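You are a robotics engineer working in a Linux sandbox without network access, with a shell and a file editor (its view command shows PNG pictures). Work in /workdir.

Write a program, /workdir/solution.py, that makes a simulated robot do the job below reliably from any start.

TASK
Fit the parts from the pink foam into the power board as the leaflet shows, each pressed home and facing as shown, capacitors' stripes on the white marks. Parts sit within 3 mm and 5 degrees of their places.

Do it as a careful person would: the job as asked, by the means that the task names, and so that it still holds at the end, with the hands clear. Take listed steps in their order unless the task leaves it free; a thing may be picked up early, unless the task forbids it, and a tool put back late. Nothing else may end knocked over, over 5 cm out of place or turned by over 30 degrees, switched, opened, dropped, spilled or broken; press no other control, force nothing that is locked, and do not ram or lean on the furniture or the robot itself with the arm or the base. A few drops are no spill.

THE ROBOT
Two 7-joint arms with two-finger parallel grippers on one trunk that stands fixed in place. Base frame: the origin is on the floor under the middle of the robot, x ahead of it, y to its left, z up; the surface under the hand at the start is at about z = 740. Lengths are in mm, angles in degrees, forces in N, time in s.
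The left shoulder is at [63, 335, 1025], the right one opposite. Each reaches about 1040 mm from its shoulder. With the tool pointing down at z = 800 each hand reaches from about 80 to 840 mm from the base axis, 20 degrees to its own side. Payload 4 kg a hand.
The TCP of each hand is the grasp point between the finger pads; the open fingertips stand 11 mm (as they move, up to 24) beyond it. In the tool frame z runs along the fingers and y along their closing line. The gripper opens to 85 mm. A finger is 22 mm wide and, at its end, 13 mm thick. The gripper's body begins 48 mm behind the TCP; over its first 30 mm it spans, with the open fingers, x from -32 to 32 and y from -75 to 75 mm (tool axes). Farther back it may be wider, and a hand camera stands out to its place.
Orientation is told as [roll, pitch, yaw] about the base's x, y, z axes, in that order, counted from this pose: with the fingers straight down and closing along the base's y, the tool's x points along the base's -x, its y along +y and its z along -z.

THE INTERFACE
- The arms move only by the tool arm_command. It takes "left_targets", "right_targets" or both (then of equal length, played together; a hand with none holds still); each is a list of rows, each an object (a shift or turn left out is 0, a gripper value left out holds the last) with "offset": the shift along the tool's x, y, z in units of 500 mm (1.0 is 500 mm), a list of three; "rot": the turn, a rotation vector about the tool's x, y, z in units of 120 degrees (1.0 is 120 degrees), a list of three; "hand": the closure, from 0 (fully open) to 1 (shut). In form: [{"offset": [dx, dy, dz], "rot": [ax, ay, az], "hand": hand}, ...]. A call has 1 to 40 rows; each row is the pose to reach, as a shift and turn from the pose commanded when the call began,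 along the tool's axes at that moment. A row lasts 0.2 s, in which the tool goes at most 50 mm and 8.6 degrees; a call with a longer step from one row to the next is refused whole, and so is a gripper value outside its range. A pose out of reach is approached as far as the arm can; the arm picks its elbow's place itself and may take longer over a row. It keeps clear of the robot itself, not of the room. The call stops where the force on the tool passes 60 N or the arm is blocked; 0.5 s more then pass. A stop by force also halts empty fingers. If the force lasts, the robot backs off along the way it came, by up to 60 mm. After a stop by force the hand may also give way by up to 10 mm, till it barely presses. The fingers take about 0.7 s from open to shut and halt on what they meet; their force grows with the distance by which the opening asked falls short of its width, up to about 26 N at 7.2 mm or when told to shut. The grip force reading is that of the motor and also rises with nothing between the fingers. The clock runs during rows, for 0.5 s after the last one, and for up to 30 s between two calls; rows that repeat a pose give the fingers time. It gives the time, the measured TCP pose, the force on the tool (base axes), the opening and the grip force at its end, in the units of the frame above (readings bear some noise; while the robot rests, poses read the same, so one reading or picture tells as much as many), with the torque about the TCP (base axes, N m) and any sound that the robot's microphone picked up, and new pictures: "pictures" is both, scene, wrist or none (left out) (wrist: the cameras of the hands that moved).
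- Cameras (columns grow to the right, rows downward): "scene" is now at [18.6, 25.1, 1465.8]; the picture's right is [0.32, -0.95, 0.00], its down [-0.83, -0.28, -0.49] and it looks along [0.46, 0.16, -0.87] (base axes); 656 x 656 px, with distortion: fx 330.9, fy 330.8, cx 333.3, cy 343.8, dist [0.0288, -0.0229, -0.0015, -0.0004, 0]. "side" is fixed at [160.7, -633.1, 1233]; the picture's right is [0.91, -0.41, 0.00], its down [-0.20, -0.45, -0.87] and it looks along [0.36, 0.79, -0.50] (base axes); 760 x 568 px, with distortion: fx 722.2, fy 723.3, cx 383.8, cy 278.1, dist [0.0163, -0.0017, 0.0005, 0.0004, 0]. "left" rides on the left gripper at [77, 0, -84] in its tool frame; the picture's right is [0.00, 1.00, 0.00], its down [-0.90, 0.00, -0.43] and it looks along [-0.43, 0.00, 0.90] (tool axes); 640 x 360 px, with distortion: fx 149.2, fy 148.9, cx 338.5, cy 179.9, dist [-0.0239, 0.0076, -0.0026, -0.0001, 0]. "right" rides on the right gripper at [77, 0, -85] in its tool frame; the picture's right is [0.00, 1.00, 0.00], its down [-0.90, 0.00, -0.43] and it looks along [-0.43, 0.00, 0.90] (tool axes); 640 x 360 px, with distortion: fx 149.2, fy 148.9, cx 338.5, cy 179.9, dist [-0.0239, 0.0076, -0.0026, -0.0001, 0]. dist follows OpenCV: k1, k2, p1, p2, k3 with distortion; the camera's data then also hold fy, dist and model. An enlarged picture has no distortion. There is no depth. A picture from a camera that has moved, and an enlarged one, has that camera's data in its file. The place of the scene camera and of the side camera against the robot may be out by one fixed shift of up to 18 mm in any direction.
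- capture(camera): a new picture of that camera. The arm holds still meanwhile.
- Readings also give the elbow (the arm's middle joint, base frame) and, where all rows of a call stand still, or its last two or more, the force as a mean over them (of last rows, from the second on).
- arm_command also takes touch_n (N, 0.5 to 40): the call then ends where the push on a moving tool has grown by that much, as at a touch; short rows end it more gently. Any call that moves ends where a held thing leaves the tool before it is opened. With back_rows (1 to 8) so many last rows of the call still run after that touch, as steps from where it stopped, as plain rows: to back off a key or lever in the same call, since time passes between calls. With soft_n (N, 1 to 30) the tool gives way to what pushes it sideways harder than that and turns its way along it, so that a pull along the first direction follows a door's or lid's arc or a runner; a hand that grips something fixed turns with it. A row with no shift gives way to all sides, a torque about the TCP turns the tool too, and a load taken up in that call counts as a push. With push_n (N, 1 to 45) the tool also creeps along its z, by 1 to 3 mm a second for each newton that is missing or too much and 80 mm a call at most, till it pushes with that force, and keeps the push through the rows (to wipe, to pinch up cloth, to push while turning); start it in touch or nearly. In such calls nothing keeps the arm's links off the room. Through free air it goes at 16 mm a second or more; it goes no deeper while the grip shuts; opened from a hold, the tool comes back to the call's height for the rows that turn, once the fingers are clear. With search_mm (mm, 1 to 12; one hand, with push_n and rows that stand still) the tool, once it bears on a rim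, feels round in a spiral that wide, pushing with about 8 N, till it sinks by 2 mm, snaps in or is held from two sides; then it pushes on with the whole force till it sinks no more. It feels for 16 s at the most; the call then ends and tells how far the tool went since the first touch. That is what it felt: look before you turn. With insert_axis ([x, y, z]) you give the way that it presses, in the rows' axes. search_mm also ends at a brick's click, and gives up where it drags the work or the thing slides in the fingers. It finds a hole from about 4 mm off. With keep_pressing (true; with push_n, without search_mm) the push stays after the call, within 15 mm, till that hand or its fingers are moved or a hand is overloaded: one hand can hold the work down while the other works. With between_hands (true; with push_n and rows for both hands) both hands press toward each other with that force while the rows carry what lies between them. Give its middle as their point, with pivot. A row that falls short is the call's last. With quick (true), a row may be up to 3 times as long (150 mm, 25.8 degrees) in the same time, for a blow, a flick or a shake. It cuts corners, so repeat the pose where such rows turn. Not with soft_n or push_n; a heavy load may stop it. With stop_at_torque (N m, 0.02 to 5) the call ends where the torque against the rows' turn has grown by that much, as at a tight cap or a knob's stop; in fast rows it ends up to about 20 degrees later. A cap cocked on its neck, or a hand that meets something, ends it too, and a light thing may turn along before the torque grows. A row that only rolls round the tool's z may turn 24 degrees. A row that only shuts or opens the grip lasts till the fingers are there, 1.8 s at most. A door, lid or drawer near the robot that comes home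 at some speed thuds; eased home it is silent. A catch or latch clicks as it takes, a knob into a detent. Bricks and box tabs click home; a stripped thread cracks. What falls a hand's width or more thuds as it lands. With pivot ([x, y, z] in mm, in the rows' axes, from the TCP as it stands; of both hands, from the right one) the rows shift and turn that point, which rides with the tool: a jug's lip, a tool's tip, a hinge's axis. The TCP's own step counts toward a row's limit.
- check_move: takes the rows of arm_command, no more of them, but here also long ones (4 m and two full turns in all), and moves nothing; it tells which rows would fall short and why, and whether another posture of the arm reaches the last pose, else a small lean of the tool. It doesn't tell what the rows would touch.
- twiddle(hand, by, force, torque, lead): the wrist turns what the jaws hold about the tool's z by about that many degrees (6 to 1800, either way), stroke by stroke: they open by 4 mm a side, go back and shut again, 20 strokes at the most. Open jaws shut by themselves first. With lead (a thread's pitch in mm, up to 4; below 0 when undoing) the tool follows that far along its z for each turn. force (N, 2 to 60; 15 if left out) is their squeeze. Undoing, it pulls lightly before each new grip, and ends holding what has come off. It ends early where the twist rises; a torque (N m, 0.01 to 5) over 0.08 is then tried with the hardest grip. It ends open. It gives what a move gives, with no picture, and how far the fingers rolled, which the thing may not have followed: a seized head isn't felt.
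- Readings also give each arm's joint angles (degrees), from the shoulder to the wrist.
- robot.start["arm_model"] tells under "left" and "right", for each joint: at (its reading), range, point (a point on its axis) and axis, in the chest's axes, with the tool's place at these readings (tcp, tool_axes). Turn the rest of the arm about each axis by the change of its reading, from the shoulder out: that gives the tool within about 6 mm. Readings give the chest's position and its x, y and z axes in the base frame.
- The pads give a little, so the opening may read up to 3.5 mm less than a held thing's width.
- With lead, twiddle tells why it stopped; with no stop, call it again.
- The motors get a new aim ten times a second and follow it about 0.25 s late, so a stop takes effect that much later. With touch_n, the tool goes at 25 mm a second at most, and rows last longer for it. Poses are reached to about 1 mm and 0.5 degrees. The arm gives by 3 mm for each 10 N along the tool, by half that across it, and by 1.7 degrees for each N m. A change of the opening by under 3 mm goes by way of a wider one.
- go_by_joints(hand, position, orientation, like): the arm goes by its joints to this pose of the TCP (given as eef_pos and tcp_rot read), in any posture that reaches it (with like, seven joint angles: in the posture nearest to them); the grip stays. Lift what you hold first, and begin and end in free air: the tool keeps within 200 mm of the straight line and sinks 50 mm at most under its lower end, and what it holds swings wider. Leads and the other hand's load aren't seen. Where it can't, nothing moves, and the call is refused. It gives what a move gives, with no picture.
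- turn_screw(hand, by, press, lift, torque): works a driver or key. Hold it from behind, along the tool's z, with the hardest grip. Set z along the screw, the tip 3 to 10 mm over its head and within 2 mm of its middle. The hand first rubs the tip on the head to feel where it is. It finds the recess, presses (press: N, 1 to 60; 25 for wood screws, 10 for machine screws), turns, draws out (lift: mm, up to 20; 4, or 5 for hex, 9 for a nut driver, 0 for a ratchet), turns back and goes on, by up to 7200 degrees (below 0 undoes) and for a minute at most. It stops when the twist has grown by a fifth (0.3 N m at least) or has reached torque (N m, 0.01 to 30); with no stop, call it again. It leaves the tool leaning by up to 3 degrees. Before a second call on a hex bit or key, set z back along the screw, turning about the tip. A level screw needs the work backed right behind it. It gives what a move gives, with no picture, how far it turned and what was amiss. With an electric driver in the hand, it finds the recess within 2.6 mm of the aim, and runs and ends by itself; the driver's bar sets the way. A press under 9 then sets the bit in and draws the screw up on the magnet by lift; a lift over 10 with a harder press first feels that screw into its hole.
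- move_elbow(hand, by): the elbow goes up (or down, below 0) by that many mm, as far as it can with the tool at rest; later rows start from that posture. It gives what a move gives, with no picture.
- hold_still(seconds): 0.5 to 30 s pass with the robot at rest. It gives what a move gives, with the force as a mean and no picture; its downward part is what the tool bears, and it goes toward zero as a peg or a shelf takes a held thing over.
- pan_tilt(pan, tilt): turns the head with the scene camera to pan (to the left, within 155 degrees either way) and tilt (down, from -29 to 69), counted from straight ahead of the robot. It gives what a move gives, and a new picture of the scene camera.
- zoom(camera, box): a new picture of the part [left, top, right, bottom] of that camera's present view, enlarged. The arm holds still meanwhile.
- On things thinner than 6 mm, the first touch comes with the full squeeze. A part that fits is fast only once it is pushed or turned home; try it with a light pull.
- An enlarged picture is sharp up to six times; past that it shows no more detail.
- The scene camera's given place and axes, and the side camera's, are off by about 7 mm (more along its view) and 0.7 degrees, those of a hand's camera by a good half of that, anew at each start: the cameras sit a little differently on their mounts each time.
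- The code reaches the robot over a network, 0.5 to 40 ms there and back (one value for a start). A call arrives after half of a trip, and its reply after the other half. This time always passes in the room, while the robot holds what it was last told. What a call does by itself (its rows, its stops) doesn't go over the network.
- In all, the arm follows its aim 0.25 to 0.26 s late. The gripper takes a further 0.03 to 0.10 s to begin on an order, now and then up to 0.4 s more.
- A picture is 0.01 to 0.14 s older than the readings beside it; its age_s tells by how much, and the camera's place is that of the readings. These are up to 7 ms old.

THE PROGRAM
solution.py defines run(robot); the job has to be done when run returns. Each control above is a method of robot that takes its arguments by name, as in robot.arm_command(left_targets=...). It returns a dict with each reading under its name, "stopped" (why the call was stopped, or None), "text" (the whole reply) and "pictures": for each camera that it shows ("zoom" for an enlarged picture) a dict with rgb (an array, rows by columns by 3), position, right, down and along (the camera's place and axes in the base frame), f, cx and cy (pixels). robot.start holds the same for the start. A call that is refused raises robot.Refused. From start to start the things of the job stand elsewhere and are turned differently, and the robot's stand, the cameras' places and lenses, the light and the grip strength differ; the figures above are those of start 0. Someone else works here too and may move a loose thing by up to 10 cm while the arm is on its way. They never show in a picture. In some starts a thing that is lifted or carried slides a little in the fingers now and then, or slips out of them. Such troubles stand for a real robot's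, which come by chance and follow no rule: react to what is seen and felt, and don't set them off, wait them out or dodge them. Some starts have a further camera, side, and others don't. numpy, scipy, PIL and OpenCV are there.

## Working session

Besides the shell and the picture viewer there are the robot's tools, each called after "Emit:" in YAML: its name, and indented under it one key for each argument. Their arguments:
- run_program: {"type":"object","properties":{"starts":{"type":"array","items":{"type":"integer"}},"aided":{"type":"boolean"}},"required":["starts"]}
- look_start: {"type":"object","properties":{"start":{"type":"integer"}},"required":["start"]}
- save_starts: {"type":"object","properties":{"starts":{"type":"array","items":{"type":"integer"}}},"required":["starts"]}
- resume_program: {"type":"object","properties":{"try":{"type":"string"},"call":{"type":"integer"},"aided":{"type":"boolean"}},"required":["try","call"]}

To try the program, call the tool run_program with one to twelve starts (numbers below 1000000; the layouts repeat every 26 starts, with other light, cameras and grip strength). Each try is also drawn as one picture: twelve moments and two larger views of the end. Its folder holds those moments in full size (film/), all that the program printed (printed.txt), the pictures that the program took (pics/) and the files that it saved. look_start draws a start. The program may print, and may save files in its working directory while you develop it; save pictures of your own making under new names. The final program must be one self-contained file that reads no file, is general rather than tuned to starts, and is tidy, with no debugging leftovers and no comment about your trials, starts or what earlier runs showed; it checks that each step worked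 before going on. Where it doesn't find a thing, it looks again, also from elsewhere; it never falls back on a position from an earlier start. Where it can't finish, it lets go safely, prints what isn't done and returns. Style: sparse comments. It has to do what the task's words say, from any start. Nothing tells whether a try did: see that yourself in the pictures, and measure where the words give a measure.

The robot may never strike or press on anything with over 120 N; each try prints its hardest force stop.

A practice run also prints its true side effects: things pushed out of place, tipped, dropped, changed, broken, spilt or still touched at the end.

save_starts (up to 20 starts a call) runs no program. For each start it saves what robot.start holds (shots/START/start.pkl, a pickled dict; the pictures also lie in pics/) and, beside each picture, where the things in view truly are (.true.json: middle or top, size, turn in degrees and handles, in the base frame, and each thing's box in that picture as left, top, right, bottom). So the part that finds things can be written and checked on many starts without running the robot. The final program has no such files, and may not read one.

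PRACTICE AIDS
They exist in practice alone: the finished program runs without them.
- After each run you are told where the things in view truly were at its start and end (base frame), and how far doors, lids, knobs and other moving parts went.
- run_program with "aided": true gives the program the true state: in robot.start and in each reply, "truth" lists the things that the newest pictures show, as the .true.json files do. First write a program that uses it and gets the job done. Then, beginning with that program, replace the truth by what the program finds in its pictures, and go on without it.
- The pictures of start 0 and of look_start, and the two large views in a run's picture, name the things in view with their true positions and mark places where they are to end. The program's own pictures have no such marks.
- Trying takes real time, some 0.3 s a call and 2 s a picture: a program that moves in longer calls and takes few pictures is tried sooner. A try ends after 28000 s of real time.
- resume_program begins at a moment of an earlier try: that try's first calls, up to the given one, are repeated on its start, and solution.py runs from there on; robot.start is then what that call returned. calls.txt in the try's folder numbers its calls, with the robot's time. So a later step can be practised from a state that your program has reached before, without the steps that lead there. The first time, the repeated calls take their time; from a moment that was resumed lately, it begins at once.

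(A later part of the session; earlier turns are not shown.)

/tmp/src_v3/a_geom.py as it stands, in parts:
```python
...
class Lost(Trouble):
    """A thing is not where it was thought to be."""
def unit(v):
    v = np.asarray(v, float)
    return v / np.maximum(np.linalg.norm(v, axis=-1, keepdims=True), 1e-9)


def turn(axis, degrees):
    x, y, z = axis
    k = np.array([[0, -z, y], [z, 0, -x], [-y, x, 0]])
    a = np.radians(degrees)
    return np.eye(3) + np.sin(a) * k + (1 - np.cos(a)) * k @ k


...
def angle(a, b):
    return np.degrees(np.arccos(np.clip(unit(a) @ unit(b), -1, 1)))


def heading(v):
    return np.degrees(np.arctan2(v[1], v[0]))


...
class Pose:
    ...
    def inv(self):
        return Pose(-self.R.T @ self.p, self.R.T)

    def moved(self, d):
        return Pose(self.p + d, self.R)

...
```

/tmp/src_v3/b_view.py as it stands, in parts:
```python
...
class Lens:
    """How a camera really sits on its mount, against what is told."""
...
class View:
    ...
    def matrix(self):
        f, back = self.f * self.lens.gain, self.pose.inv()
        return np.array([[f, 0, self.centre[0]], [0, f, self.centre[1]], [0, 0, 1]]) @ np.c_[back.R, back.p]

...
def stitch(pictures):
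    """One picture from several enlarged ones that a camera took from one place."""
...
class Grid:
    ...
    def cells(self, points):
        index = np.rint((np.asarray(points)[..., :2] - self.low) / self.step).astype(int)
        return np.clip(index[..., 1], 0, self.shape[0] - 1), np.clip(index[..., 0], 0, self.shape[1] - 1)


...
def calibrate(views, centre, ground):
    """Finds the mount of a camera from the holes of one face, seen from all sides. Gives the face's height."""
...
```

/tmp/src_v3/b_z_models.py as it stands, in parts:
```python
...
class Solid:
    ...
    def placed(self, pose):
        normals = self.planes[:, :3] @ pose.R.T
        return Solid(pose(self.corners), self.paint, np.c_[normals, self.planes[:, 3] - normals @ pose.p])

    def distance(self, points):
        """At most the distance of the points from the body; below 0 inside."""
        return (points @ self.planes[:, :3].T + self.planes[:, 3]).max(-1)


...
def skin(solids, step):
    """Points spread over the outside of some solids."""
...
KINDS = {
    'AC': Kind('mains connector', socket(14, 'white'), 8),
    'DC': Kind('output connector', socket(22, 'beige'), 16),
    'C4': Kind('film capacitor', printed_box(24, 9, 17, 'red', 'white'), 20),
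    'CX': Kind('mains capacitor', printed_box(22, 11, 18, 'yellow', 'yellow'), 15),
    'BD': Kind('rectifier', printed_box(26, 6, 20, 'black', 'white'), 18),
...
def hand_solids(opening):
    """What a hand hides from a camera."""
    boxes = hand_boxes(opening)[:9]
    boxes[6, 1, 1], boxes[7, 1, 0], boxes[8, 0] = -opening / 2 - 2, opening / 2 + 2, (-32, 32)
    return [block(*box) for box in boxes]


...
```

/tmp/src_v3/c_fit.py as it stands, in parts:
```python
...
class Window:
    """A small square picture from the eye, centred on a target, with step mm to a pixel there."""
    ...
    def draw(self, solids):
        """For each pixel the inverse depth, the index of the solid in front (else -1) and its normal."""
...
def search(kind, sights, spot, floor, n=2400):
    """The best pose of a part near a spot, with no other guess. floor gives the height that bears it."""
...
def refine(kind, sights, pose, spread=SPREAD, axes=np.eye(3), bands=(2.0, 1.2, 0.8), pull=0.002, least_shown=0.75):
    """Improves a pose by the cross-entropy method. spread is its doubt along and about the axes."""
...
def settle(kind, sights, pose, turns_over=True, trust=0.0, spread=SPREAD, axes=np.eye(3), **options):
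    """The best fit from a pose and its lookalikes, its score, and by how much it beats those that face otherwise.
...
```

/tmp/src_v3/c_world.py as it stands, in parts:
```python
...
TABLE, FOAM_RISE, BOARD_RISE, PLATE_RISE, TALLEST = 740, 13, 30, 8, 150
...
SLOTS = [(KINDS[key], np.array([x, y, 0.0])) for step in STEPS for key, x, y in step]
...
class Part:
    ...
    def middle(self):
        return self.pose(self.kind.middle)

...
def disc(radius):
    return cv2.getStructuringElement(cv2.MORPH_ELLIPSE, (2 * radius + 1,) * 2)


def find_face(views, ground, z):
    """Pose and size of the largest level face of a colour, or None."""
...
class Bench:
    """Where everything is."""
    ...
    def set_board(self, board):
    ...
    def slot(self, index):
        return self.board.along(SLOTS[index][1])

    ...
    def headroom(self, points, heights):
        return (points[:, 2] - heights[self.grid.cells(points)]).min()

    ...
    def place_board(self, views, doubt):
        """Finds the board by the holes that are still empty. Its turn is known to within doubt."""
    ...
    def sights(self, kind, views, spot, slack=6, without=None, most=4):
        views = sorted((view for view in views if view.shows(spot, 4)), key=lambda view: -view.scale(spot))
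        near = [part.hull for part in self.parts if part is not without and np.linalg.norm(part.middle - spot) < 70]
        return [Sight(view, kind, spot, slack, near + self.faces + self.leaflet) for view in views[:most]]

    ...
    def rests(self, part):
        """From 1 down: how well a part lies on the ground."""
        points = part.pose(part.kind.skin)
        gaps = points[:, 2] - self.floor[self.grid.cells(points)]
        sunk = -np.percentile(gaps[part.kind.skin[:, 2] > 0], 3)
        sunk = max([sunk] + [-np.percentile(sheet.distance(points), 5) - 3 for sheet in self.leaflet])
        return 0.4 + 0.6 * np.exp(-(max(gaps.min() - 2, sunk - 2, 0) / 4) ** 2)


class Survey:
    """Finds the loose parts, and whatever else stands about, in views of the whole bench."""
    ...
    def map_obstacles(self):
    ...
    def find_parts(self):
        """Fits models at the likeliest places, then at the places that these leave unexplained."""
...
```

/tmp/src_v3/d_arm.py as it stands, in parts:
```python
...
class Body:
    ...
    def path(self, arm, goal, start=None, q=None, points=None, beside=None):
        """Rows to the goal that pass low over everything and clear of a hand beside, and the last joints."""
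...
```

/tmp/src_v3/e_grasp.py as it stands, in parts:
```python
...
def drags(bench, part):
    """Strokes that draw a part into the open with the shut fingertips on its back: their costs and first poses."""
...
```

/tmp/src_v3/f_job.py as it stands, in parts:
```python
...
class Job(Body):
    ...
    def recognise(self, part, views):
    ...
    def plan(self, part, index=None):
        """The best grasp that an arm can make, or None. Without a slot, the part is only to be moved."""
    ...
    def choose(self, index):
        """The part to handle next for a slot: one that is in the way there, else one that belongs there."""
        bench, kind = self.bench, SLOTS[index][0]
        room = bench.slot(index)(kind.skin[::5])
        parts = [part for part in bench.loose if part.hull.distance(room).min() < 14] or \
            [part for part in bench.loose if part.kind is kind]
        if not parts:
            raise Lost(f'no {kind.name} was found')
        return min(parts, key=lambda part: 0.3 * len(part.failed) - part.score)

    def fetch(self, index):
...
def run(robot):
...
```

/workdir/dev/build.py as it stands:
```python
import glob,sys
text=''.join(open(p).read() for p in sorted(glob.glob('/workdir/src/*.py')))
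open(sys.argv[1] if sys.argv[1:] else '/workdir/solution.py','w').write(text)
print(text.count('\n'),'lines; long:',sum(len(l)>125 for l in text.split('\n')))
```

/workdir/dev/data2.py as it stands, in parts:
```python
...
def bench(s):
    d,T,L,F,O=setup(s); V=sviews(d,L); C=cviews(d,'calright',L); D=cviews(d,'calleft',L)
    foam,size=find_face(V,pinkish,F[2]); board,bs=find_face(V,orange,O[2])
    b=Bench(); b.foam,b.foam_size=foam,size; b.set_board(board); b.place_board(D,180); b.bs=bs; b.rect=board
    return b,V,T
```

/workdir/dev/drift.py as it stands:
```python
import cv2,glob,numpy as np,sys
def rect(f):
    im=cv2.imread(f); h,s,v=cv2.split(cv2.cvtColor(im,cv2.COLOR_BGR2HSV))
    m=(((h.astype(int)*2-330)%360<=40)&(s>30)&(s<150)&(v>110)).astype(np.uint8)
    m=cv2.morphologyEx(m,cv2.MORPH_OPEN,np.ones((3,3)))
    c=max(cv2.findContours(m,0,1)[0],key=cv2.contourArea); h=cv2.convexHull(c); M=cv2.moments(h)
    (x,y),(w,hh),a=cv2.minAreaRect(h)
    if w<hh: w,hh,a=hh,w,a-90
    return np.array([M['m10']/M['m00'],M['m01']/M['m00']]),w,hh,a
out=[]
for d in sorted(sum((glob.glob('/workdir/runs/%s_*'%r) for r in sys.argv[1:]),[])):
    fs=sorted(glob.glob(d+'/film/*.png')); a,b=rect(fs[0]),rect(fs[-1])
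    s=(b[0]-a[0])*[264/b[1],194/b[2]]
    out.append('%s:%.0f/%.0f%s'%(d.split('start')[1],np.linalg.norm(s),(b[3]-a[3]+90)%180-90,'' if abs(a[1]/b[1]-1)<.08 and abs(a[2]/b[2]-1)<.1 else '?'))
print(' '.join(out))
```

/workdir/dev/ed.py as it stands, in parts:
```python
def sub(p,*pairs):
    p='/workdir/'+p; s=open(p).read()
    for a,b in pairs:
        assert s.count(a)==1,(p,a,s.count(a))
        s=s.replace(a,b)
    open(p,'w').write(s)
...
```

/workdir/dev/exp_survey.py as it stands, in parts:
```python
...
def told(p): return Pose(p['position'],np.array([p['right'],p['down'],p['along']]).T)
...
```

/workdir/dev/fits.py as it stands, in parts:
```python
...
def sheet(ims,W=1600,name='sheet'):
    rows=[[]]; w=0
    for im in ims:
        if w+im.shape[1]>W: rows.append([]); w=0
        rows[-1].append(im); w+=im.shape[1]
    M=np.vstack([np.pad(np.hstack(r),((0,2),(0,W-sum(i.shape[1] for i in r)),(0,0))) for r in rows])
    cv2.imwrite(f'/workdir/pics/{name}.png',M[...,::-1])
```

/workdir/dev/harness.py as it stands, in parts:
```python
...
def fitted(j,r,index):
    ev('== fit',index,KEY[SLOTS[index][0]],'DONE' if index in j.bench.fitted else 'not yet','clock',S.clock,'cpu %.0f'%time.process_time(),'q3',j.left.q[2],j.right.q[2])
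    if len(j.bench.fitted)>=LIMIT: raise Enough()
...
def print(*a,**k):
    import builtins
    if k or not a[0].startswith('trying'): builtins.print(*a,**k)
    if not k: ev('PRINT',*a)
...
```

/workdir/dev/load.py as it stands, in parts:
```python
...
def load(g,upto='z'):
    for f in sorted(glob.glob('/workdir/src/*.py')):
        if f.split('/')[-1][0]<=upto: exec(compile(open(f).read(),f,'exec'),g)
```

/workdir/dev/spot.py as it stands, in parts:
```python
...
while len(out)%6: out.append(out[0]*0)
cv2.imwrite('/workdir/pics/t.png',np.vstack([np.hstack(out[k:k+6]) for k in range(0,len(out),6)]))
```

```bash
cd /workdir && sed -n 1,36p src/b_z_models.py; sed -n '1,125p' src/b_view.py
```

```text
# ---------------------------------------------------------------- models

PIN = 6.0

# Each paint: its colour in good light, its darkest shade and its gloss.
PAINTS = {
    'white': ((245, 238, 222), 0.35, 8), 'beige': ((222, 200, 146), 0.33, 12), 'yellow': ((205, 176, 38), 0.55, 26),
    'red': ((175, 51, 42), 0.52, 27), 'cyan': ((45, 141, 169), 0.42, 28), 'blue': ((40, 64, 140), 0.45, 21),
    'green': ((42, 92, 54), 0.42, 15), 'lime': ((58, 156, 80), 0.45, 16), 'black': ((55, 50, 48), 0.28, 12),
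    'copper': ((186, 79, 26), 0.18, 5), 'brown': ((66, 42, 35), 0.42, 14), 'metal': ((214, 211, 204), 0.22, 30),
}


class Solid:
    """A convex body of one paint."""

    def __init__(self, corners, paint=None, planes=None):
        self.corners, self.paint = np.asarray(corners, float), paint
        self.planes = np.unique(ConvexHull(corners).equations.round(5), axis=0) if planes is None else planes

    def placed(self, pose):
        normals = self.planes[:, :3] @ pose.R.T
        return Solid(pose(self.corners), self.paint, np.c_[normals, self.planes[:, 3] - normals @ pose.p])

    def distance(self, points):
        """At most the distance of the points from the body; below 0 inside."""
        return (points @ self.planes[:, :3].T + self.planes[:, 3]).max(-1)


def block(xs, ys, zs, paint=None, bevel=0.0):
    spans = np.array([(-s / 2, s / 2) if np.isscalar(s) else s for s in (xs, ys, zs)], float)
    signs = np.array(list(itertools.product((-1, 1), repeat=3)))
    halves = np.abs(spans[:, 1] - spans[:, 0]) / 2 - bevel * (1 - np.eye(3))
    return Solid(spans.mean(1) + (signs[:, None] * halves).reshape(-1, 3), paint)


# ---------------------------------------------------------------- pictures

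class Lens:
    """How a camera really sits on its mount, against what is told."""

    def __init__(self):
        self.fix, self.gain = Pose(), 1.0


class View:
    def __init__(self, picture, lens, covers=()):
        self.rgb, self.lens, self.covers = picture['rgb'], lens, list(covers)
        axes = Rotation.from_matrix(np.array([picture['right'], picture['down'], picture['along']]).T)
        self.told = Pose(picture['position'], axes.as_matrix())
        self.f, self.centre = picture['f'], np.array([picture['cx'], picture['cy']])
        self.size = np.array(self.rgb.shape[1::-1])

    @property
    def pose(self):
        return self.told @ self.lens.fix

    @cached_property
    def bins(self):
        return colour_bins(self.rgb).astype(np.uint16)

    @property
    def matrix(self):
        f, back = self.f * self.lens.gain, self.pose.inv()
        return np.array([[f, 0, self.centre[0]], [0, f, self.centre[1]], [0, 0, 1]]) @ np.c_[back.R, back.p]

    def project(self, points):
        M = self.matrix
        q = np.asarray(points, float) @ M[:, :3].T + M[:, 3]
        return q[..., :2] / np.maximum(q[..., 2:], 1e-3)

    def shows(self, points, margin=0):
        uv = self.project(points)
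        return ((uv >= margin) & (uv <= self.size - 1 - margin)).all(-1)

    def rays(self, uv):
        xy = (np.asarray(uv, float) - self.centre) / (self.f * self.lens.gain)
        return np.concatenate([xy, np.ones_like(xy[..., :1])], -1) @ self.pose.R.T

    def on_level(self, uv, z):
        rays, eye = self.rays(uv), self.pose.p
        return eye + rays * (z - eye[2]) / np.minimum(rays[..., 2:], -1e-3)

    def scale(self, point):
        """Pixels per mm at a point."""
        return self.f / max(self.pose.inv()(point)[2], 1)

    def silhouette(self, solids, margin=0):
        """The pixels that the solids take up."""
        mask = np.zeros(self.rgb.shape[:2], np.uint8)
        for solid in solids:
            ahead = solid.corners[self.pose.inv()(solid.corners)[:, 2] > 10]
            if len(ahead) > 2:
                cv2.fillConvexPoly(mask, cv2.convexHull(self.project(ahead).astype(np.int32)), 1)
        return cv2.dilate(mask, np.ones((2 * margin + 1,) * 2)) > 0

    def flatten(self, image, grid, z):
        """An image of this view as it lies on a level, with 0 where nothing is seen."""
        to_grid = np.array([[grid.step, 0, grid.low[0]], [0, grid.step, grid.low[1]], [0, 0, z], [0, 0, 1]])
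        H = self.matrix @ to_grid
        flat = cv2.warpPerspective(image, H, grid.shape[::-1], flags=cv2.INTER_LINEAR | cv2.WARP_INVERSE_MAP)
        flat[H[2, 0] * np.arange(grid.shape[1]) + H[2, 1] * np.arange(grid.shape[0])[:, None] + H[2, 2] <= 0] = 0
        return flat


def stitch(pictures):
    """One picture from several enlarged ones that a camera took from one place."""
    f = min(picture['f'] for picture in pictures)
    spans = np.array([(np.array([(0, 0), p['rgb'].shape[1::-1]]) - (p['cx'], p['cy'])) * f / p['f'] for p in pictures])
    low, size = spans[:, 0].min(0), (spans[:, 1].max(0) - spans[:, 0].min(0)).astype(int)
    total = 0
    for picture, span in zip(pictures, spans):
        rows, columns = (np.minimum(np.arange(n), np.arange(n)[::-1]) + 1.0 for n in picture['rgb'].shape[:2])
        weight = np.outer(rows, columns).astype(np.float32)[..., None]
        shift = np.c_[np.eye(2) * f / picture['f'], span[0] - low]
        total = total + cv2.warpAffine(np.dstack([picture['rgb'] * weight, weight]), shift, tuple(size.tolist()))
    rgb = np.rint(total[..., :3] / np.maximum(total[..., 3:], 1e-6)).astype(np.uint8)
    return dict(pictures[0], rgb=rgb, f=f, cx=-low[0], cy=-low[1])


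class Grid:
    """Cells on the table: columns run along x, rows along y."""

    def __init__(self, centre, reach, step):
        self.low, self.step = np.asarray(centre[:2]) - reach, step
        self.shape = tuple(int(n) for n in (np.ones(2) * reach * 2 / step + 1)[::-1])

    def points(self, z=0.0):
        rows, columns = np.indices(self.shape)
        return np.dstack([self.at(rows, columns), np.broadcast_to(z, self.shape)])

    def at(self, rows, columns):
        return self.low + self.step * np.stack([columns, rows], -1)

    def cells(self, points):
        index = np.rint((np.asarray(points)[..., :2] - self.low) / self.step).astype(int)
        return np.clip(index[..., 1], 0, self.shape[0] - 1), np.clip(index[..., 0], 0, self.shape[1] - 1)


def hue_mask(rgb, low, high, saturation, value=40):
    h, s, v = cv2.split(cv2.cvtColor(rgb, cv2.COLOR_RGB2HSV))
    return ((h.astype(int) * 2 - low) % 360 <= (high - low) % 360) & (s >= saturation) & (v >= value)


def pinkish(rgb):
    return hue_mask(rgb, 335, 14, 30, 110) & ~hue_mask(rgb, 335, 14, 150)


def orange(rgb):
    return hue_mask(rgb, 22, 44, 140, 70)


def printed_board(rgb):
    return hue_mask(rgb, 22, 48, 50, 70) | (rgb.min(-1) > 0.7 * rgb.max(-1)) & (rgb[..., 0] > 110)


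def find_dots(view, centre, ground):
    """Pixels of the small dark holes in a level face of the given colour."""
    grid = Grid(centre, 160, 0.4)
```

```bash
cd /workdir && python3 dev/drift.py 047; cat > dev/replay.py <<'E'
"""Rebuilds lenses and views from the pictures of a bare run."""
import sys,glob,json,os; import load; load.load(globals())
np.set_printoptions(precision=1,suppress=True,linewidth=200)
MOUNT=Pose((77,0,-84.5),Rotation.from_matrix(np.array([[0,1,0],[-0.9,0,-0.43],[-0.43,0,0.9]]).T).as_matrix())
class Run:
    def __init__(s,name):
        s.d='/workdir/runs/'+name
        ns=sorted(int(os.path.basename(f).split('_')[0]) for f in glob.glob(s.d+'/pics/*_zoom.json'))
        s.groups=[]; s.J={n:json.load(open(s.d+'/pics/%03d_zoom.json'%n)) for n in ns}
        for n in ns:
            if s.groups and n==s.groups[-1][-1]+1 and s.J[n]['position']==s.J[n-1]['position']: s.groups[-1].append(n)
            else: s.groups.append([n])
        s.lens={'L':Lens(),'R':Lens()}
    def pic(s,n): return dict(s.J[n],rgb=cv2.imread(s.d+'/pics/%03d_zoom.png'%n)[...,::-1].copy())
    def view(s,g,side,width=85):
        p=stitch([s.pic(n) for n in g]) if len(g)>1 else s.pic(g[0])
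        v=View(p,s.lens[side]); hand=v.told@MOUNT.inv(); v.covers=[c.placed(hand) for c in hand_solids(width)]; v.n=g[0]
        return v
    def surveys(s):
        out=[]; last=-9
        for k,g in enumerate(s.groups):
            if len(g)==4:
                if k-last>1 or len(out[-1])==7: out.append([])
                out[-1].append(g); last=k
        return out
    def survey(s,k):
        return [s.view(g,'R' if i<4 else 'L') for i,g in enumerate(s.surveys()[k])]
    def prepare(s):
        b=s.bench=Bench(); views=s.survey(0); k=len(views)
        b.foam,b.foam_size=find_face(views,pinkish,753); b.set_board(find_face(views,orange,770)[0])
        singles=s.groups[k:k+12]; close={'L':[s.view(g,'L') for g in singles[:6]],'R':[s.view(g,'R') for g in singles[6:]]}
        for side,face,ground in(('L',b.board,printed_board),('R',b.foam,pinkish)):
            face.p[2]=calibrate(close[side]+[v for v in views if v.lens is s.lens[side]],face.p,ground)
        b.table=(b.foam.p[2]-FOAM_RISE+b.board.p[2]-BOARD_RISE)/2; b.place_board(close['L'],180)
        return b
E
cat > /tmp/r1.py <<'E'
from replay import *
r=Run('047_start312'); b=r.prepare(); print(b.table,b.foam.p,b.board.p)
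print([ (s[0][0],len(s)) for s in r.surveys()])
for k in range(0,8):
    v=r.survey(k); f,size=find_face(v,pinkish,b.foam.p[2]); print(k,v[0].n,f.p,heading(f.R[:,0]),size, 'choke in foam frame',f.inv()([293,-3,749]))
print([g[0] for g in r.groups if len(g)==1 and 900<g[0]<1300])
E
dev/py /tmp/r1.py
```

```text
312:16/6 313:1/0 314:2/0 315:2/0 316:1/-0 317:0/0 318:0/0 319:0/1 320:1/0 321:1/0 322:3/0 323:4/1Traceback (most recent call last):
  File "/tmp/r1.py", line 2, in <module>
    r=Run('047_start312'); b=r.prepare(); print(b.table,b.foam.p,b.board.p)
                             ~~~~~~~~~^^
  File "/workdir/dev/replay.py", line 30, in prepare
    b.foam,b.foam_size=find_face(views,pinkish,753); b.set_board(find_face(views,orange,770)[0])
                                                                 ~~~~~~~~~~~~~~~~~~~~~~~~~~~^^^
TypeError: 'NoneType' object is not subscriptable
```

```bash
cd /workdir && cat > /tmp/r1.py <<'E'
from replay import *
r=Run('047_start312'); print(r.groups[:30])
E
dev/py /tmp/r1.py; ls runs/047_start312/pics | sort -n | head -12; head -12 runs/047_start312/calls.txt
```

```text
[[8, 9, 10, 11], [13], [14], [15], [16], [18, 19, 20], [21], [27, 28], [29, 30], [37, 38], [39, 40], [42], [43, 44, 45], [47], [48], [49, 50], [53], [55], [57], [60], [62], [65], [70], [72], [74], [77], [79], [82], [85], [87]]
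000_left.json
000_left.png
000_right.json
000_right.png
000_scene.json
000_scene.png
000_side.json
000_side.png
008_zoom.json
008_zoom.png
009_zoom.json
009_zoom.png
1 2.4 s arm_command
2 4.0 s move_elbow
3 8.8 s arm_command
4 13.6 s arm_command
5 14.7 s arm_command
6 14.7 s zoom
7 14.8 s zoom
8 14.8 s zoom
9 14.8 s zoom
10 16.5 s arm_command
11 16.6 s zoom
12 16.6 s zoom
```

```bash
cd /workdir && sed -i "s/s.J\[n\]\['position'\]==s.J\[n-1\]\['position'\]/np.allclose(s.J[n]['position'],s.J[n-1]['position'],atol=3)/" dev/replay.py && cat > /tmp/r1.py <<'E'
from replay import *
r=Run('047_start312'); b=r.prepare(); print(b.table,b.foam.p,b.board.p)
print([ (s[0][0],len(s)) for s in r.surveys()])
for k in range(0,8):
    v=r.survey(k); f,size=find_face(v,pinkish,b.foam.p[2]); print(k,v[0].n,f.p,heading(f.R[:,0]),size, 'choke in foam frame',f.inv()([293,-3,749]))
print([g[0] for g in r.groups if len(g)==1 and 900<g[0]<1300])
E
dev/py /tmp/r1.py
```

```text
740.1313629893664 [422.  -21.  753.2] [434.2 380.5 770. ]
[(8, 7), (626, 7), (992, 7), (1043, 7), (1088, 7), (1138, 7), (1179, 7), (1221, 7), (1269, 7), (1318, 7), (1361, 7), (1403, 7), (1443, 7), (1484, 7), (1527, 7), (1574, 7), (1618, 7), (1660, 7), (1709, 7), (1752, 7), (1802, 7), (1844, 7), (1886, 7), (1929, 7), (1972, 7), (2014, 7), (2058, 7), (2100, 7), (2148, 7), (2197, 7)]
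0 8 [422.  -20.  753.2] 90.0 [266. 194.] choke in foam frame [ 17.  129.   -4.2]
1 626 [409.5  -8.  753.2] 84.2894058227539 [263.9 194. ] choke in foam frame [ -6.7 116.4  -4.2]
2 992 [409.4  -7.6 753.2] 84.2894058227539 [264.1 193.9] choke in foam frame [ -7.  116.3  -4.2]
3 1043 [409.4  -7.8 753.2] 84.2894058227539 [264.1 193.8] choke in foam frame [ -6.8 116.3  -4.2]
4 1088 [409.3  -7.7 753.2] 84.2894058227539 [263.9 194. ] choke in foam frame [ -6.9 116.2  -4.2]
5 1138 [409.4  -7.7 753.2] 84.2894058227539 [263.9 194.2] choke in foam frame [ -6.9 116.3  -4.2]
6 1179 [409.3  -7.7 753.2] 84.2894058227539 [263.9 194. ] choke in foam frame [ -6.9 116.2  -4.2]
7 1221 [409.4  -7.7 753.2] 84.2894058227539 [263.9 194.2] choke in foam frame [ -6.9 116.3  -4.2]
[908, 909, 912, 927, 931, 933, 935, 938, 949, 950, 962, 963, 966, 982, 984, 986, 1034, 1036, 1038, 1129, 1132, 1134, 1259, 1261, 1263]
```

```bash
cd /workdir && cat > /tmp/r1.py <<'E'
from replay import *
import time
r=Run('047_start312'); b=r.prepare(); kind=KINDS['LF']
def ov(sight,kind,pose,label,size=200):
    view=sight.view; reach=kind.radius*1.25+4
    w=Window(view.pose.p,pose(kind.middle),reach,reach/(size//2)*0.9999)
    im=cv2.warpPerspective(view.rgb,view.matrix[:,:3]@w.to_ray,(w.size,)*2,flags=cv2.INTER_CUBIC|cv2.WARP_INVERSE_MAP)
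    near,owner,normal=w.draw([s.placed(pose) for s in kind.solids]); e=np.zeros(near.shape,bool)
    for a,c in((np.s_[1:],np.s_[:-1]),(np.s_[:,1:],np.s_[:,:-1])): e[a]|=(owner[a]!=owner[c])|((owner[a]>=0)&((normal[a]*normal[c]).sum(-1)<0.8))
    im[e]=(im[e]*0.5+np.array([255,0,255])*0.5).astype(np.uint8); cv2.putText(im,label,(2,12),0,0.4,(255,255,255),1)
    return im[:size,:size]
v=r.survey(2); b.foam,b.foam_size=find_face(v,pinkish,b.foam.p[2]); b.set_board(b.board)
rows=[]
for ns in([982,984,986],[1034,1036,1038],[1129,1132,1134],[1259,1261,1263],'s2','s3'):
  for side in 'R':
    views=[r.view([n],side,60) for n in ns] if type(ns) is list else r.survey(int(ns[1:]))
    spot=np.array([296,-3,749.]); sights=b.sights(kind,views,spot)
    if not sights: print(ns,'none'); continue
    pose,s0=refine(kind,sights,b.search(kind,sights,spot)); pose,score,m=settle(kind,sights,pose)
    print(ns,side,len(sights),'%.2f %.2f %.2f rests %.2f'%(s0,score,m,b.rests(Part(kind,pose))),pose(kind.middle),pose.R[:,2]*10)
    s=sights[0]
    maps=[cv2.resize(((m+1)*127).astype(np.uint8),(200,200))[...,None].repeat(3,-1) for m in s.maps[:4]]
    t=[ov(s,kind,pose,'%.2f'%score) for s in sights[:3]]; t+=[t[0]*0]*(3-len(t))
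    rows.append(np.hstack(t+[cv2.resize(s.rgb,(200,200))]+maps))
cv2.imwrite('/workdir/pics/t.png',np.vstack(rows)[...,::-1])
E
dev/py /tmp/r1.py
```

```text
[982, 984, 986] R 3 0.40 0.39 0.11 rests 0.41 [295.8  -2.8 748.9] [10.  -0.9  0.4]
[1034, 1036, 1038] R 3 0.41 0.40 0.12 rests 0.41 [296.3  -2.9 748.9] [10.  -0.8  0.2]
[1129, 1132, 1134] R 3 0.39 0.38 0.08 rests 0.41 [296.2  -3.  749.2] [10.  -0.9  0.3]
[1259, 1261, 1263] R 3 0.36 0.39 0.11 rests 0.56 [298.1  -0.5 755.3] [10.  -0.9  0.2]
s2 R 3 0.33 0.38 0.05 rests 0.41 [296.4  -2.8 749.1] [10.  -0.9  0.1]
s3 R 3 0.34 0.36 0.04 rests 0.41 [296.2  -3.  749.2] [10.  -0.9  0.1]
```

View /workdir/pics/t.png

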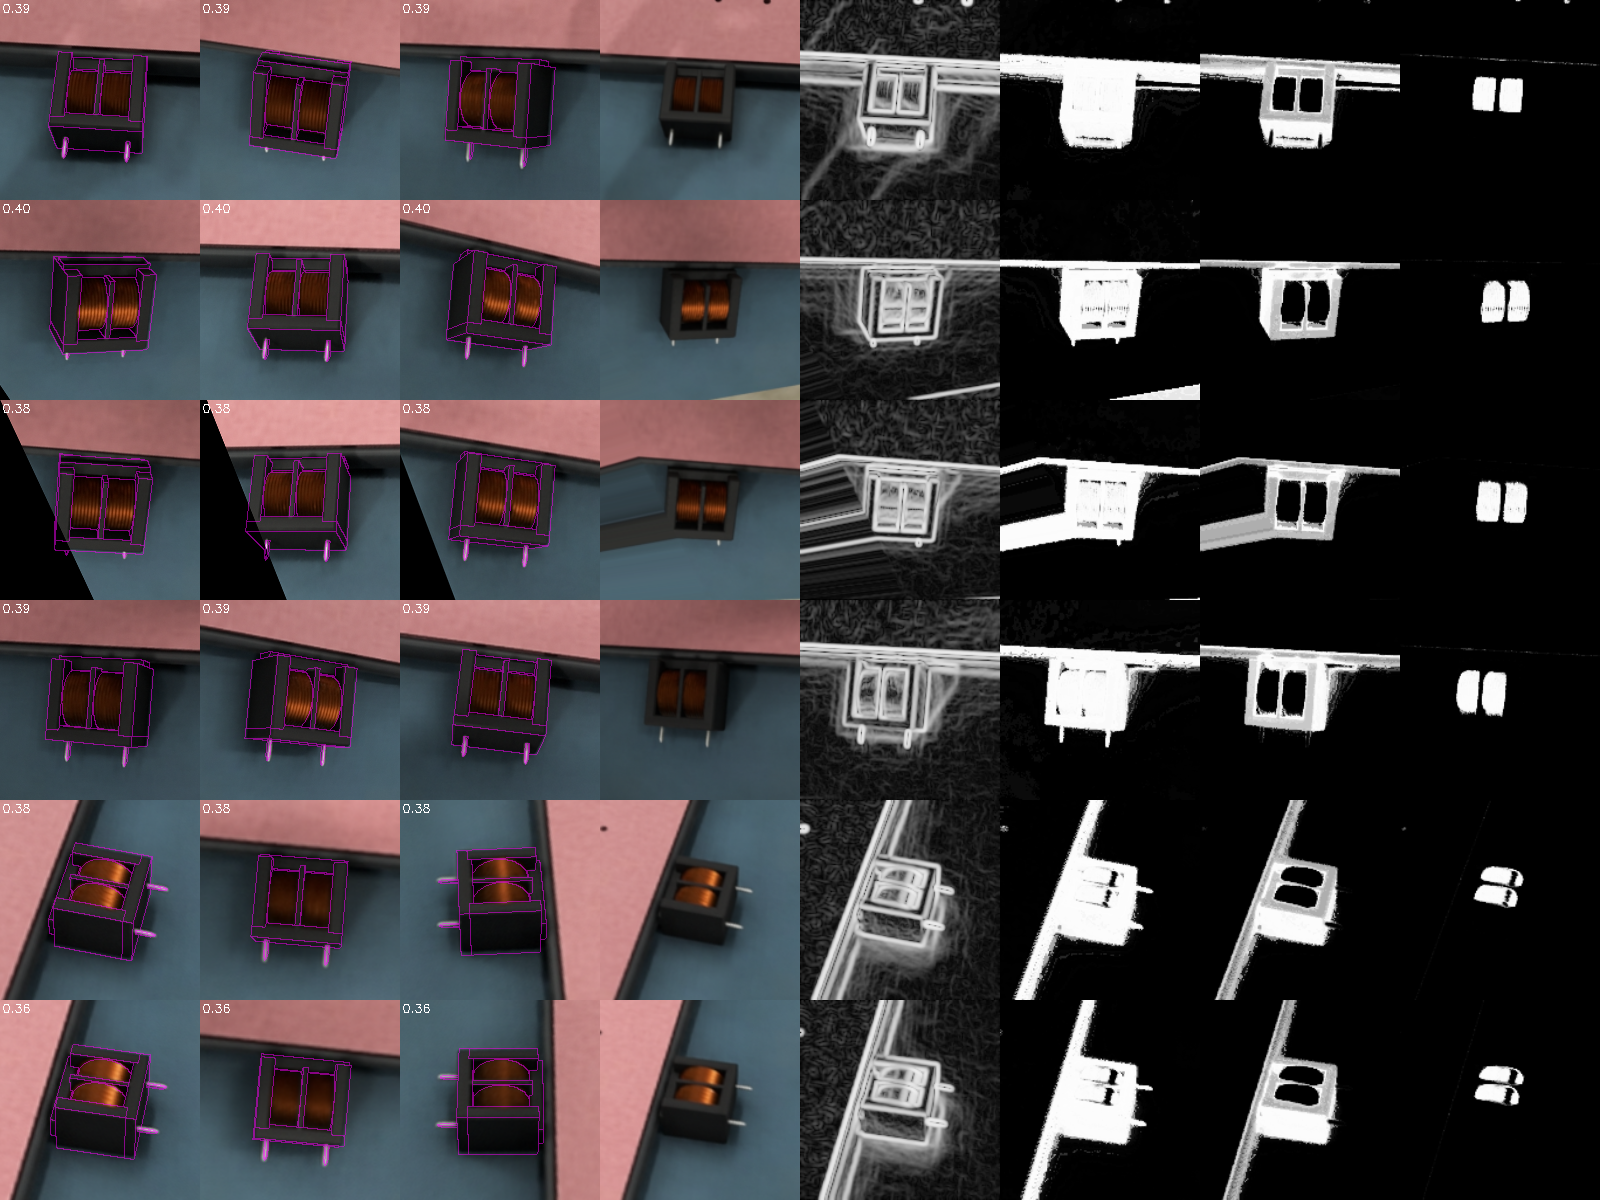

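```bash
cd /workdir && python3 - <<'E'
import re,glob,numpy as np
# raw close-up scores of inspections that ended in "not where it was seen", and of accepted ones
rej=[];acc=[]
for p in sorted(glob.glob('runs/03[3-8]_*/events.txt')):
    cur=[];n0=None
    for l in list(open(p))+['#0 end']:
        m=re.match(r'#(\d+)\s+fit inspect (\w+) score ([-\d.]+)',l)
        if m: cur.append((float(m[3]),m[2])); continue
        if cur: (rej if 'not where' in l else acc).append(max(cur)+(p.split('/')[1],l.split()[0])); cur=[]
print(len(acc),np.percentile([a[0] for a in acc],[0,1,5,25,50]).round(2))
print(len(rej),[f'{r[1]}:{r[0]}' for r in sorted(rej,reverse=True)])
print(sorted(rej,reverse=True)[:6])
E
grep -n "phantoms\|rests(\|\.floor" src/*.py | cut -c1-150
```

```text
328 [0.21 0.25 0.3  0.39 0.42]
5 ['DC:0.14', 'HS:0.04', 'C4:-0.1', 'HS:-0.14', 'CX:-0.17']
[(0.14, 'DC', '038_start147', '#169'), (0.04, 'HS', '038_start147', '#1469'), (-0.1, 'C4', '038_start148', '#215'), (-0.14, 'HS', '038_start147', '#1268'), (-0.17, 'CX', '036_start69', '#174')]
src/c_world.py:74:        self.floor, self.bare = self.tall + TABLE, self.tall == 0
src/c_world.py:76:        self.loose, self.fitted, self.phantoms, self.leaflet = [], {}, [], []
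src/c_world.py:84:        self.floor = np.full(self.grid.shape, self.table, np.float32)
src/c_world.py:87:            cv2.fillConvexPoly(self.floor, cv2.convexHull(corners), solid.corners[:, 2].max(), shift=4)
src/c_world.py:104:        heights = np.maximum(self.floor, self.table + unknown * self.tall)
src/c_world.py:129:        points, spots = self.grid.points(self.floor), []
src/c_world.py:131:        free = self.bare & (self.relief() <= np.where(edge > 0, self.floor, self.table + 1))
src/c_world.py:166:        return search(kind, sights, spot, lambda points: self.floor[self.grid.cells(points)])[0]
src/c_world.py:175:        part.pose, part.score, part.failed = pose.moved(-self.headroom(pose(part.kind.skin), self.floor) * Z), 0, []
src/c_world.py:181:        return pose.moved(np.clip(self.floor[self.grid.cells(points)].min() - points[:, 2].min(), 0, 2) * Z)
src/c_world.py:185:        return 0.5 ** count_near(self.phantoms, kind, spot, 6 + kind.radius / 2)
src/c_world.py:187:    def rests(self, part):
src/c_world.py:190:        gaps = points[:, 2] - self.floor[self.grid.cells(points)]
src/c_world.py:209:        ring = ring[bench.floor[self.grid.cells(ring)] < bench.table + 1]
src/c_world.py:272:        on_board = cv2.dilate((self.bench.floor > self.bench.table + 20).astype(np.uint8), disc(6)) > 0
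src/c_world.py:293:            strengths.append(np.sqrt(contrast.prod(-1)) * openness[cells] * (z > self.bench.floor[cells] - 2))
src/c_world.py:324:                        part.score *= openness[self.grid.cells(part.middle)] * bench.rests(part)
src/f_job.py:137:        self.bench.phantoms.append((part.kind, part.middle))
src/f_job.py:156:                score *= bench.rests(Part(kind, pose)) ** 2
```

```bash
cd /workdir && cat > /tmp/e1.py <<'E'
from ed import *
sub('src/c_world.py',
('''        """From 1 down: how well a part lies on the ground."""
        points = part.pose(part.kind.skin)
        gaps = points[:, 2] - self.floor[self.grid.cells(points)]
        sunk = -np.percentile(gaps[part.kind.skin[:, 2] > 0], 3)
        sunk = max([sunk] + [-np.percentile(sheet.distance(points), 5) - 3 for sheet in self.leaflet])
        return 0.4 + 0.6 * np.exp(-(max(gaps.min() - 2, sunk - 2, 0) / 4) ** 2)
''','''        """From 1 down: how well a part lies on the ground. Close to a rim, either level counts."""
        points = part.pose(part.kind.skin)
        body = points[part.kind.skin[:, 2] > 0]
        sunk = -np.percentile(body[:, 2] - cv2.erode(self.floor, disc(2))[self.grid.cells(body)], 3)
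        sunk = max([sunk] + [-np.percentile(sheet.distance(points), 5) - 3 for sheet in self.leaflet])
        return 0.4 + 0.6 * np.exp(-(max(self.headroom(points, self.floor) - 2, sunk - 2, 0) / 4) ** 2)
'''))
sub('src/f_job.py',
('score *= bench.rests(Part(kind, pose)) ** 2','score *= bench.rests(Part(kind, pose)) ** (4 / (2 + self.troubles))'),
('''        if not parts:
            raise Lost(f'no {kind.name} was found')
''','''        if not parts:
            bench.phantoms = [phantom for phantom in bench.phantoms if phantom[0] is not kind]
            raise Lost(f'no {kind.name} was found')
'''))
E
dev/py /tmp/e1.py; dev/py /tmp/r1.py
cat > /tmp/r2.py <<'E'
from replay import *
r=Run('047_start312'); b=r.prepare()
for i in list(range(13)): b.fitted[i]=Part(SLOTS[i][0],b.slot(i))
for k in (2,3,4):
    v=r.survey(k); b.foam,b.foam_size=find_face(v,pinkish,b.foam.p[2]); b.set_board(b.board); b.loose=[]
    s=Survey(b,v); s.map_obstacles(); s.find_parts(); s.map_obstacles()
    print([(p.kind.name,round(p.score,2),p.middle.round().tolist()) for p in b.loose])
E
dev/py /tmp/r2.py; cat src/e_grasp.py
```

```text
[982, 984, 986] R 3 0.40 0.39 0.11 rests 1.00 [295.8  -2.8 748.9] [10.  -0.9  0.4]
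[1034, 1036, 1038] R 3 0.41 0.40 0.12 rests 1.00 [296.3  -2.9 748.9] [10.  -0.8  0.2]
[1129, 1132, 1134] R 3 0.39 0.38 0.08 rests 1.00 [296.2  -3.  749.2] [10.  -0.9  0.3]
[1259, 1261, 1263] R 3 0.36 0.39 0.11 rests 1.00 [298.1  -0.5 755.3] [10.  -0.9  0.2]
s2 R 3 0.33 0.38 0.05 rests 1.00 [296.4  -2.8 749.1] [10.  -0.9  0.1]
s3 R 3 0.34 0.36 0.04 rests 1.00 [296.2  -3.  749.2] [10.  -0.9  0.1]
[('main transformer', np.float64(0.3), [555.0, -219.0, 761.0]), ('line choke', np.float64(0.34), [297.0, -3.0, 749.0]), ('bulk capacitor', np.float64(0.29), [366.0, 155.0, 755.0]), ('standby transformer', np.float64(0.34), [549.0, -56.0, 752.0]), ('heat sink', np.float64(0.27), [464.0, -214.0, 747.0]), ('heat sink', np.float64(0.19), [282.0, -151.0, 749.0])]
[('bulk capacitor', np.float64(0.37), [366.0, 154.0, 755.0]), ('main transformer', np.float64(0.3), [556.0, -219.0, 761.0]), ('line choke', np.float64(0.36), [296.0, -3.0, 749.0]), ('heat sink', np.float64(0.28), [283.0, -153.0, 753.0]), ('heat sink', np.float64(0.27), [464.0, -214.0, 747.0]), ('standby transformer', np.float64(0.32), [549.0, -56.0, 751.0])]
[('bulk capacitor', np.float64(0.32), [366.0, 154.0, 756.0]), ('main transformer', np.float64(0.28), [555.0, -219.0, 761.0]), ('line choke', np.float64(0.33), [296.0, -3.0, 749.0]), ('standby transformer', np.float64(0.33), [549.0, -56.0, 752.0]), ('heat sink', np.float64(0.25), [464.0, -213.0, 748.0]), ('heat sink', np.float64(0.2), [282.0, -153.0, 752.0])]


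# ---------------------------------------------------------------- grasps

PAD, HOVER, STROKE = 11, 45, 20


def contact(points, tip):
    """How pads that end at z = tip meet points in the tool's frame: the middle, the width and how poor it is."""
    under = points[(np.abs(points[:, 0]) < PAD - 1) & (points[:, 2] < tip - 1)]
    if len(under) < 12:
        return 0, 0, np.inf
    ends = under[:, 1].min(), under[:, 1].max()
    patches = [under[np.abs(under[:, 1] - y) < 0.5][:, ::2] for y in ends]
    first, last = np.max([p.min(0) for p in patches], 0), np.min([p.max(0) for p in patches], 0)
    bite, length, centre = tip - first[1], last[0] - first[0], points[:, 0].mean()
    lever = max(first[0] - centre, centre - last[0], 0)
    poor = max(9 - bite, 0) / 5 + 1.5 * max(5.5 - bite, 0) + max(10 - length, 0) / 8 + lever / 10
    return np.mean(ends), np.ptp(ends), poor if bite > 3 and (last > first - 0.8).all() else np.inf


def seated(kind, hold, opening):
    """The pose that a part takes in the tool's frame when the pads squeeze it."""
    axes = np.vstack([hold.R.T, -hold.R.T])
    across = axes[axes[:, 1].argmax()]
    if kind.rolls and abs(hold.R[1, 2]) < 0.7:
        across = Y - hold.R[1, 2] * hold.R[:, 2]
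    hold = hold.turned(align(across, Y), hold(kind.middle))
    return hold.moved(-contact(hold(kind.skin), fingertip(opening))[0] * Y)


def resting(kind, hold):
    """The side on which a held part can lie with the least lean of the tool, as a direction in the tool's frame."""
    top = hold.R[:, 2]
    sides = [sign * axis for axis in hold.R.T[:2] for sign in (1, -1)]
    if kind.rolls:
        sides = [Z - top[2] * top] if abs(top[2]) < 0.99 else [X, -X]
    if len(kind.pins) > 2:
        sides.append(-top)
    return unit(max(sides, key=lambda side: unit(side)[2] - 2 * abs(unit(side)[1]) - 0.01 * side[0]))


class Grasp:
    """A way to take a part. Its role is to 'fit' it, to 'give' it to the other hand or to 'move' it."""

    def __init__(self, arm, role, part, pose, width, opening, cost):
        self.arm, self.role, self.part, self.hold = arm, role, part, pose.inv() @ part.pose
        self.width, self.opening, self.cost = width, opening, cost

    @property
    def pose(self):
        return self.part.pose @ self.hold.inv()

    @property
    def hover(self):
        return self.pose.along(-HOVER * Z)


def orientations(part):
    """The turns of the tool in which the pads meet a part squarely, from above."""
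    x, y, top = part.pose.R.T
    closings = [x, y]
    if part.kind.rolls:
        level = unit(np.cross(top, Z)) if abs(top[2]) < 0.99 else x
        closings = [turn(top, a) @ level for a in (range(0, 180, 20) if abs(top[2]) > 0.8 else (0,))]
    for closing, start in [(closing, top) for closing in closings] + [(top, x)]:
        if abs(closing[2]) < 0.65:
            for pitch, side in itertools.product(range(0, 360, 15), (1, -1)):
                along = turn(closing, pitch) @ start
                if angle(along, -Z) < 50:
                    yield np.c_[np.cross(side * closing, along), side * closing, along]


def roles(part, R):
    """What a grasp with this turn of the tool is good for, and at what cost."""
    hold = Pose(R=R.T @ part.pose.R)
    top, lean = hold.R[:, 2], angle(R[:, 2], -Z) / 25
    off_top, endwise = angle(top, -Z), abs(top[1]) > 0.9
    if not endwise and off_top < 31:
        yield 'fit', lean + off_top / 30
    if not endwise and off_top > 89 and top[0] < 0.01:
        yield 'give', lean + (off_top - 90) / 60
    yield 'move', 3 + lean + 2 * endwise + max(angle(resting(part.kind, hold), Z) - 45, 0) / 8


def place_fingers(part, R, role, obstacles):
    """The best place of the pads for a turn of the tool: its cost, pose, width and opening."""
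    kind, frame = part.kind, Pose(part.middle, R)
    endwise = abs(R[:, 1] @ part.pose.R[:, 2]) > 0.9
    own = frame.inv()(part.pose(kind.skin[endwise | (kind.skin[:, 2] > 0)]))
    deepest = own[:, 2].min() + (min(14, kind.height - 6) if role == 'fit' else 22)
    span = own[own[:, 2] < deepest + 2, 1]
    frame, own = frame.along((span.max() + span.min()) / 2 * Y), own - (span.max() + span.min()) / 2 * Y
    others = frame.inv()(obstacles)
    others = others[(np.abs(others[:, :2]) < 139).all(1)]
    depths = np.full((280, 280), 1e3)
    np.minimum.at(depths, tuple((others[:, :2] + 140.5).astype(int).T), others[:, 2])

    slides = np.arange(int(own[:, 0].min()) - 6, own[:, 0].max() + 7, 1).astype(int)
    tips = np.full(len(slides), min(deepest, own[:, 2].max() + 3))
    if role == 'give':
        top = R.T @ part.pose.R[:, 2]
        spare = kind.height - kind.lip - kind.middle[2] - top[0] * slides - PAD * abs(top[0])
        tips = np.minimum(tips, spare / max(top[2], 1e-3))

    best = (np.inf,)
    for play, doubt in ((5, 0), (3, 0.7), (1.5, 2)):
        if best[0] <= doubt:
            break
        width, limits = np.ptp(span), tips
        for index, (xs, ys, zs) in enumerate(hand_boxes(width + 2 * play, width)[:11]):
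            side, below = (play / 2, 1.5) if index < 4 else (play + 1, 4)
            left, right = (np.array([xs, ys]) + [-side, side] + 140.5).astype(int).T
            profile = depths[:, left[1]:right[1] + 1].min(1)
            lows = np.array([profile[left[0] + slide:right[0] + slide + 1].min() for slide in slides])
            limits = np.minimum(limits, lows - zs[1] - below + fingertip(width))
        for slide, tip in zip(slides, limits):
            _, held, poor = contact(own - slide * X, tip)
            cost = doubt + poor + abs(slide) / 50
            if cost < best[0] and held > width - (1 if endwise else 7):
                best = cost, frame.along((slide, 0, tip - fingertip(held))), held, width + 2 * play
    return best


def drags(bench, part):
    """Strokes that draw a part into the open with the shut fingertips on its back: their costs and first poses."""
    relief, own, points = bench.relief(part), part.pose(part.kind.skin), hand_points(0, step=3)
    free = bench.bare & (relief < own[:, 2].min() + 5)
    room = cv2.distanceTransform(free.astype(np.uint8), cv2.DIST_L2, 3) * bench.grid.step
    relief = cv2.dilate(relief, disc(1))
    for yaw, ahead in itertools.product(range(0, 360, 15), range(0, 17, 2)):
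        frame = upright(part.middle, yaw).along(ahead * Y)
        local, way = frame.inv()(own), frame.R[:, 1]
        back = local[(np.abs(local[:, :2]) < (PAD - 1, 6)).all(1), 2].min(initial=99)
        start = frame.along((back - fingertip(0)) * Z)
        if min(bench.headroom(start(points) + gone * way, relief) for gone in np.linspace(0, STROKE, 4)) > 2:
            gaps = [np.percentile(room[bench.grid.cells(own + share * STROKE * way)], 5) for share in (0.3, 0.6, 1)]
            slope = back - local[:, 2].min()
            yield ahead + 3 * slope + 3 * way @ unit(part.middle - bench.foam.p) - np.minimum(gaps, 20).sum(), start


def taking(kind, pose, across, side):
    """The pose and width with which a hand takes a part by its top, with its x along a given line."""
    x = side * unit(across)
    z = unit(x * (x @ pose.R[:, 2]) - pose.R[:, 2])
    frame = Pose(pose(kind.middle * [1, 0, 0] + (kind.height - kind.lip + 1.5) * Z), np.c_[x, np.cross(z, x), z])
    frame = frame.along(frame.inv()(pose(kind.middle)) * X)
    middle, width, _ = contact(frame.inv()(pose(kind.skin)), 0)
    return frame.along((0, middle, -fingertip(width))), width
```

```bash
cd /workdir && cat > /tmp/r3.py <<'E'
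from replay import *
import pickle,types,time
r=Run('047_start312'); b=r.prepare()
for i in list(range(13)): b.fitted[i]=Part(SLOTS[i][0],b.slot(i))
v=r.survey(2); b.foam,b.foam_size=find_face(v,pinkish,b.foam.p[2]); b.set_board(b.board); b.loose=[]
s=Survey(b,v); s.map_obstacles(); s.find_parts(); s.map_obstacles()
robot=types.SimpleNamespace(start=pickle.load(open('/workdir/shots/312/start.pkl','rb')),Refused=RuntimeError)
job=Job(robot); job.bench=b
part=[p for p in b.loose if p.kind is KINDS['LF']][0]
job.recognise(part,[r.view([n],'R',60) for n in (982,984,986)]); print(part.score,part.middle)
def show(g): return None if g is None else (g.role,g.arm.side,round(g.cost,1),round(angle(g.pose.R[:,2],-Z)))
print(show(job.plan(part,13)))
# every kind flush against the near rim of the foam, in each way of lying
b.loose=[]; b.fitted={}
inward=unit((b.foam.p-part.middle)*[1,1,0]); inward=max((s*a for a in b.foam.R.T[:2] for s in(1,-1)),key=lambda a:a@inward)
for key,kind in KINDS.items():
    index=[k for k,(kk,_) in enumerate(SLOTS) if kk is kind][0]; out=[]
    for yaw in (0,90,180):
        R=turn(Z,heading(inward)+yaw)@turn(Y,90)@turn(Z,90 if key not in('HS',) else -90)
        pose=Pose(np.zeros(3),R); pts=pose(kind.skin); pose=pose.moved(b.foam.p*[1,1,0]-pose(kind.middle)*[1,1,0]+(b.table-pts[:,2].min())*Z)
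        pose=pose.moved(-inward*(((pose(kind.skin)-b.foam.p)@inward).max()+99))
        p=Part(kind,pose); b.loose=[p]; g=job.plan(p,index)
        out.append((round(b.rests(p),2),show(g) if g else 'drag %d'%len(list(drags(b,p)))))
    print(key,*out)
E
dev/py /tmp/r3.py | sed 's/np.float64//g'
```

```text
0.39414820075035095 [295.7  -2.7 749.6]
('give', 'right', (0.5), 2)
AC ((1.0), ('give', 'right', (1.6), 0)) ((1.0), ('move', 'left', (10.5), 0)) ((1.0), ('move', 'left', (3.2), 0))
DC ((1.0), ('give', 'right', (1.6), 0)) ((1.0), ('move', 'left', (10.8), 0)) ((1.0), ('move', 'left', (3.2), 0))
C4 ((1.0), ('give', 'right', (1.5), 0)) ((1.0), ('move', 'left', (11.8), 0)) ((1.0), ('move', 'left', (3.4), 0))
CX ((1.0), ('give', 'right', (1.1), 0)) ((1.0), ('move', 'left', (9.9), 0)) ((1.0), ('move', 'left', (3.0), 0))
BD ((1.0), ('give', 'right', (4.1), 0)) ((1.0), 'drag 43') ((1.0), ('move', 'left', (6.2), 0))
RY ((1.0), ('give', 'right', (0.9), 0)) ((1.0), ('move', 'left', (7.5), 0)) ((1.0), ('move', 'left', (3.0), 0))
C2 ((1.0), ('give', 'right', (0.4), 0)) ((1.0), ('move', 'left', (7.3), 0)) ((1.0), ('move', 'left', (3.0), 0))
C3 ((1.0), ('give', 'right', (1.2), 0)) ((1.0), ('move', 'left', (7.9), 0)) ((1.0), ('move', 'left', (3.5), 0))
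LF ((1.0), ('give', 'right', (0.4), 0)) ((1.0), ('give', 'right', (4.7), 0)) ((1.0), ('move', 'left', (3.0), 0))
T1 ((1.0), ('give', 'right', (0.2), 0)) ((1.0), ('give', 'right', (0.2), 0)) ((1.0), ('give', 'right', (0.2), 0))
T2 ((1.0), ('give', 'right', (1.0), 0)) ((1.0), ('move', 'left', (4.1), 15)) ((1.0), ('move', 'left', (3.0), 0))
HS ((1.0), ('give', 'right', (0.1), 0)) ((1.0), ('move', 'left', (8.0), 0)) ((1.0), ('give', 'right', (0.1), 0))
C1 ((1.0), ('give', 'right', (0.0), 0)) ((1.0), ('give', 'right', (3.1), 0)) ((1.0), ('give', 'right', (0.0), 0))
```

```bash
cd /workdir && dev/py ends2.py '047_*' && python3 dev/build.py && cp solution.py /tmp/solution_v4.py && rm -rf /tmp/src_v4 && cp -r src /tmp/src_v4
python3 -c "
import cv2
im=cv2.imread('pics/t.png'); cv2.imwrite('pics/t.png',cv2.resize(im,None,fx=.75,fy=.75,interpolation=cv2.INTER_AREA))"
```

```text
2312 lines; long: 0
```

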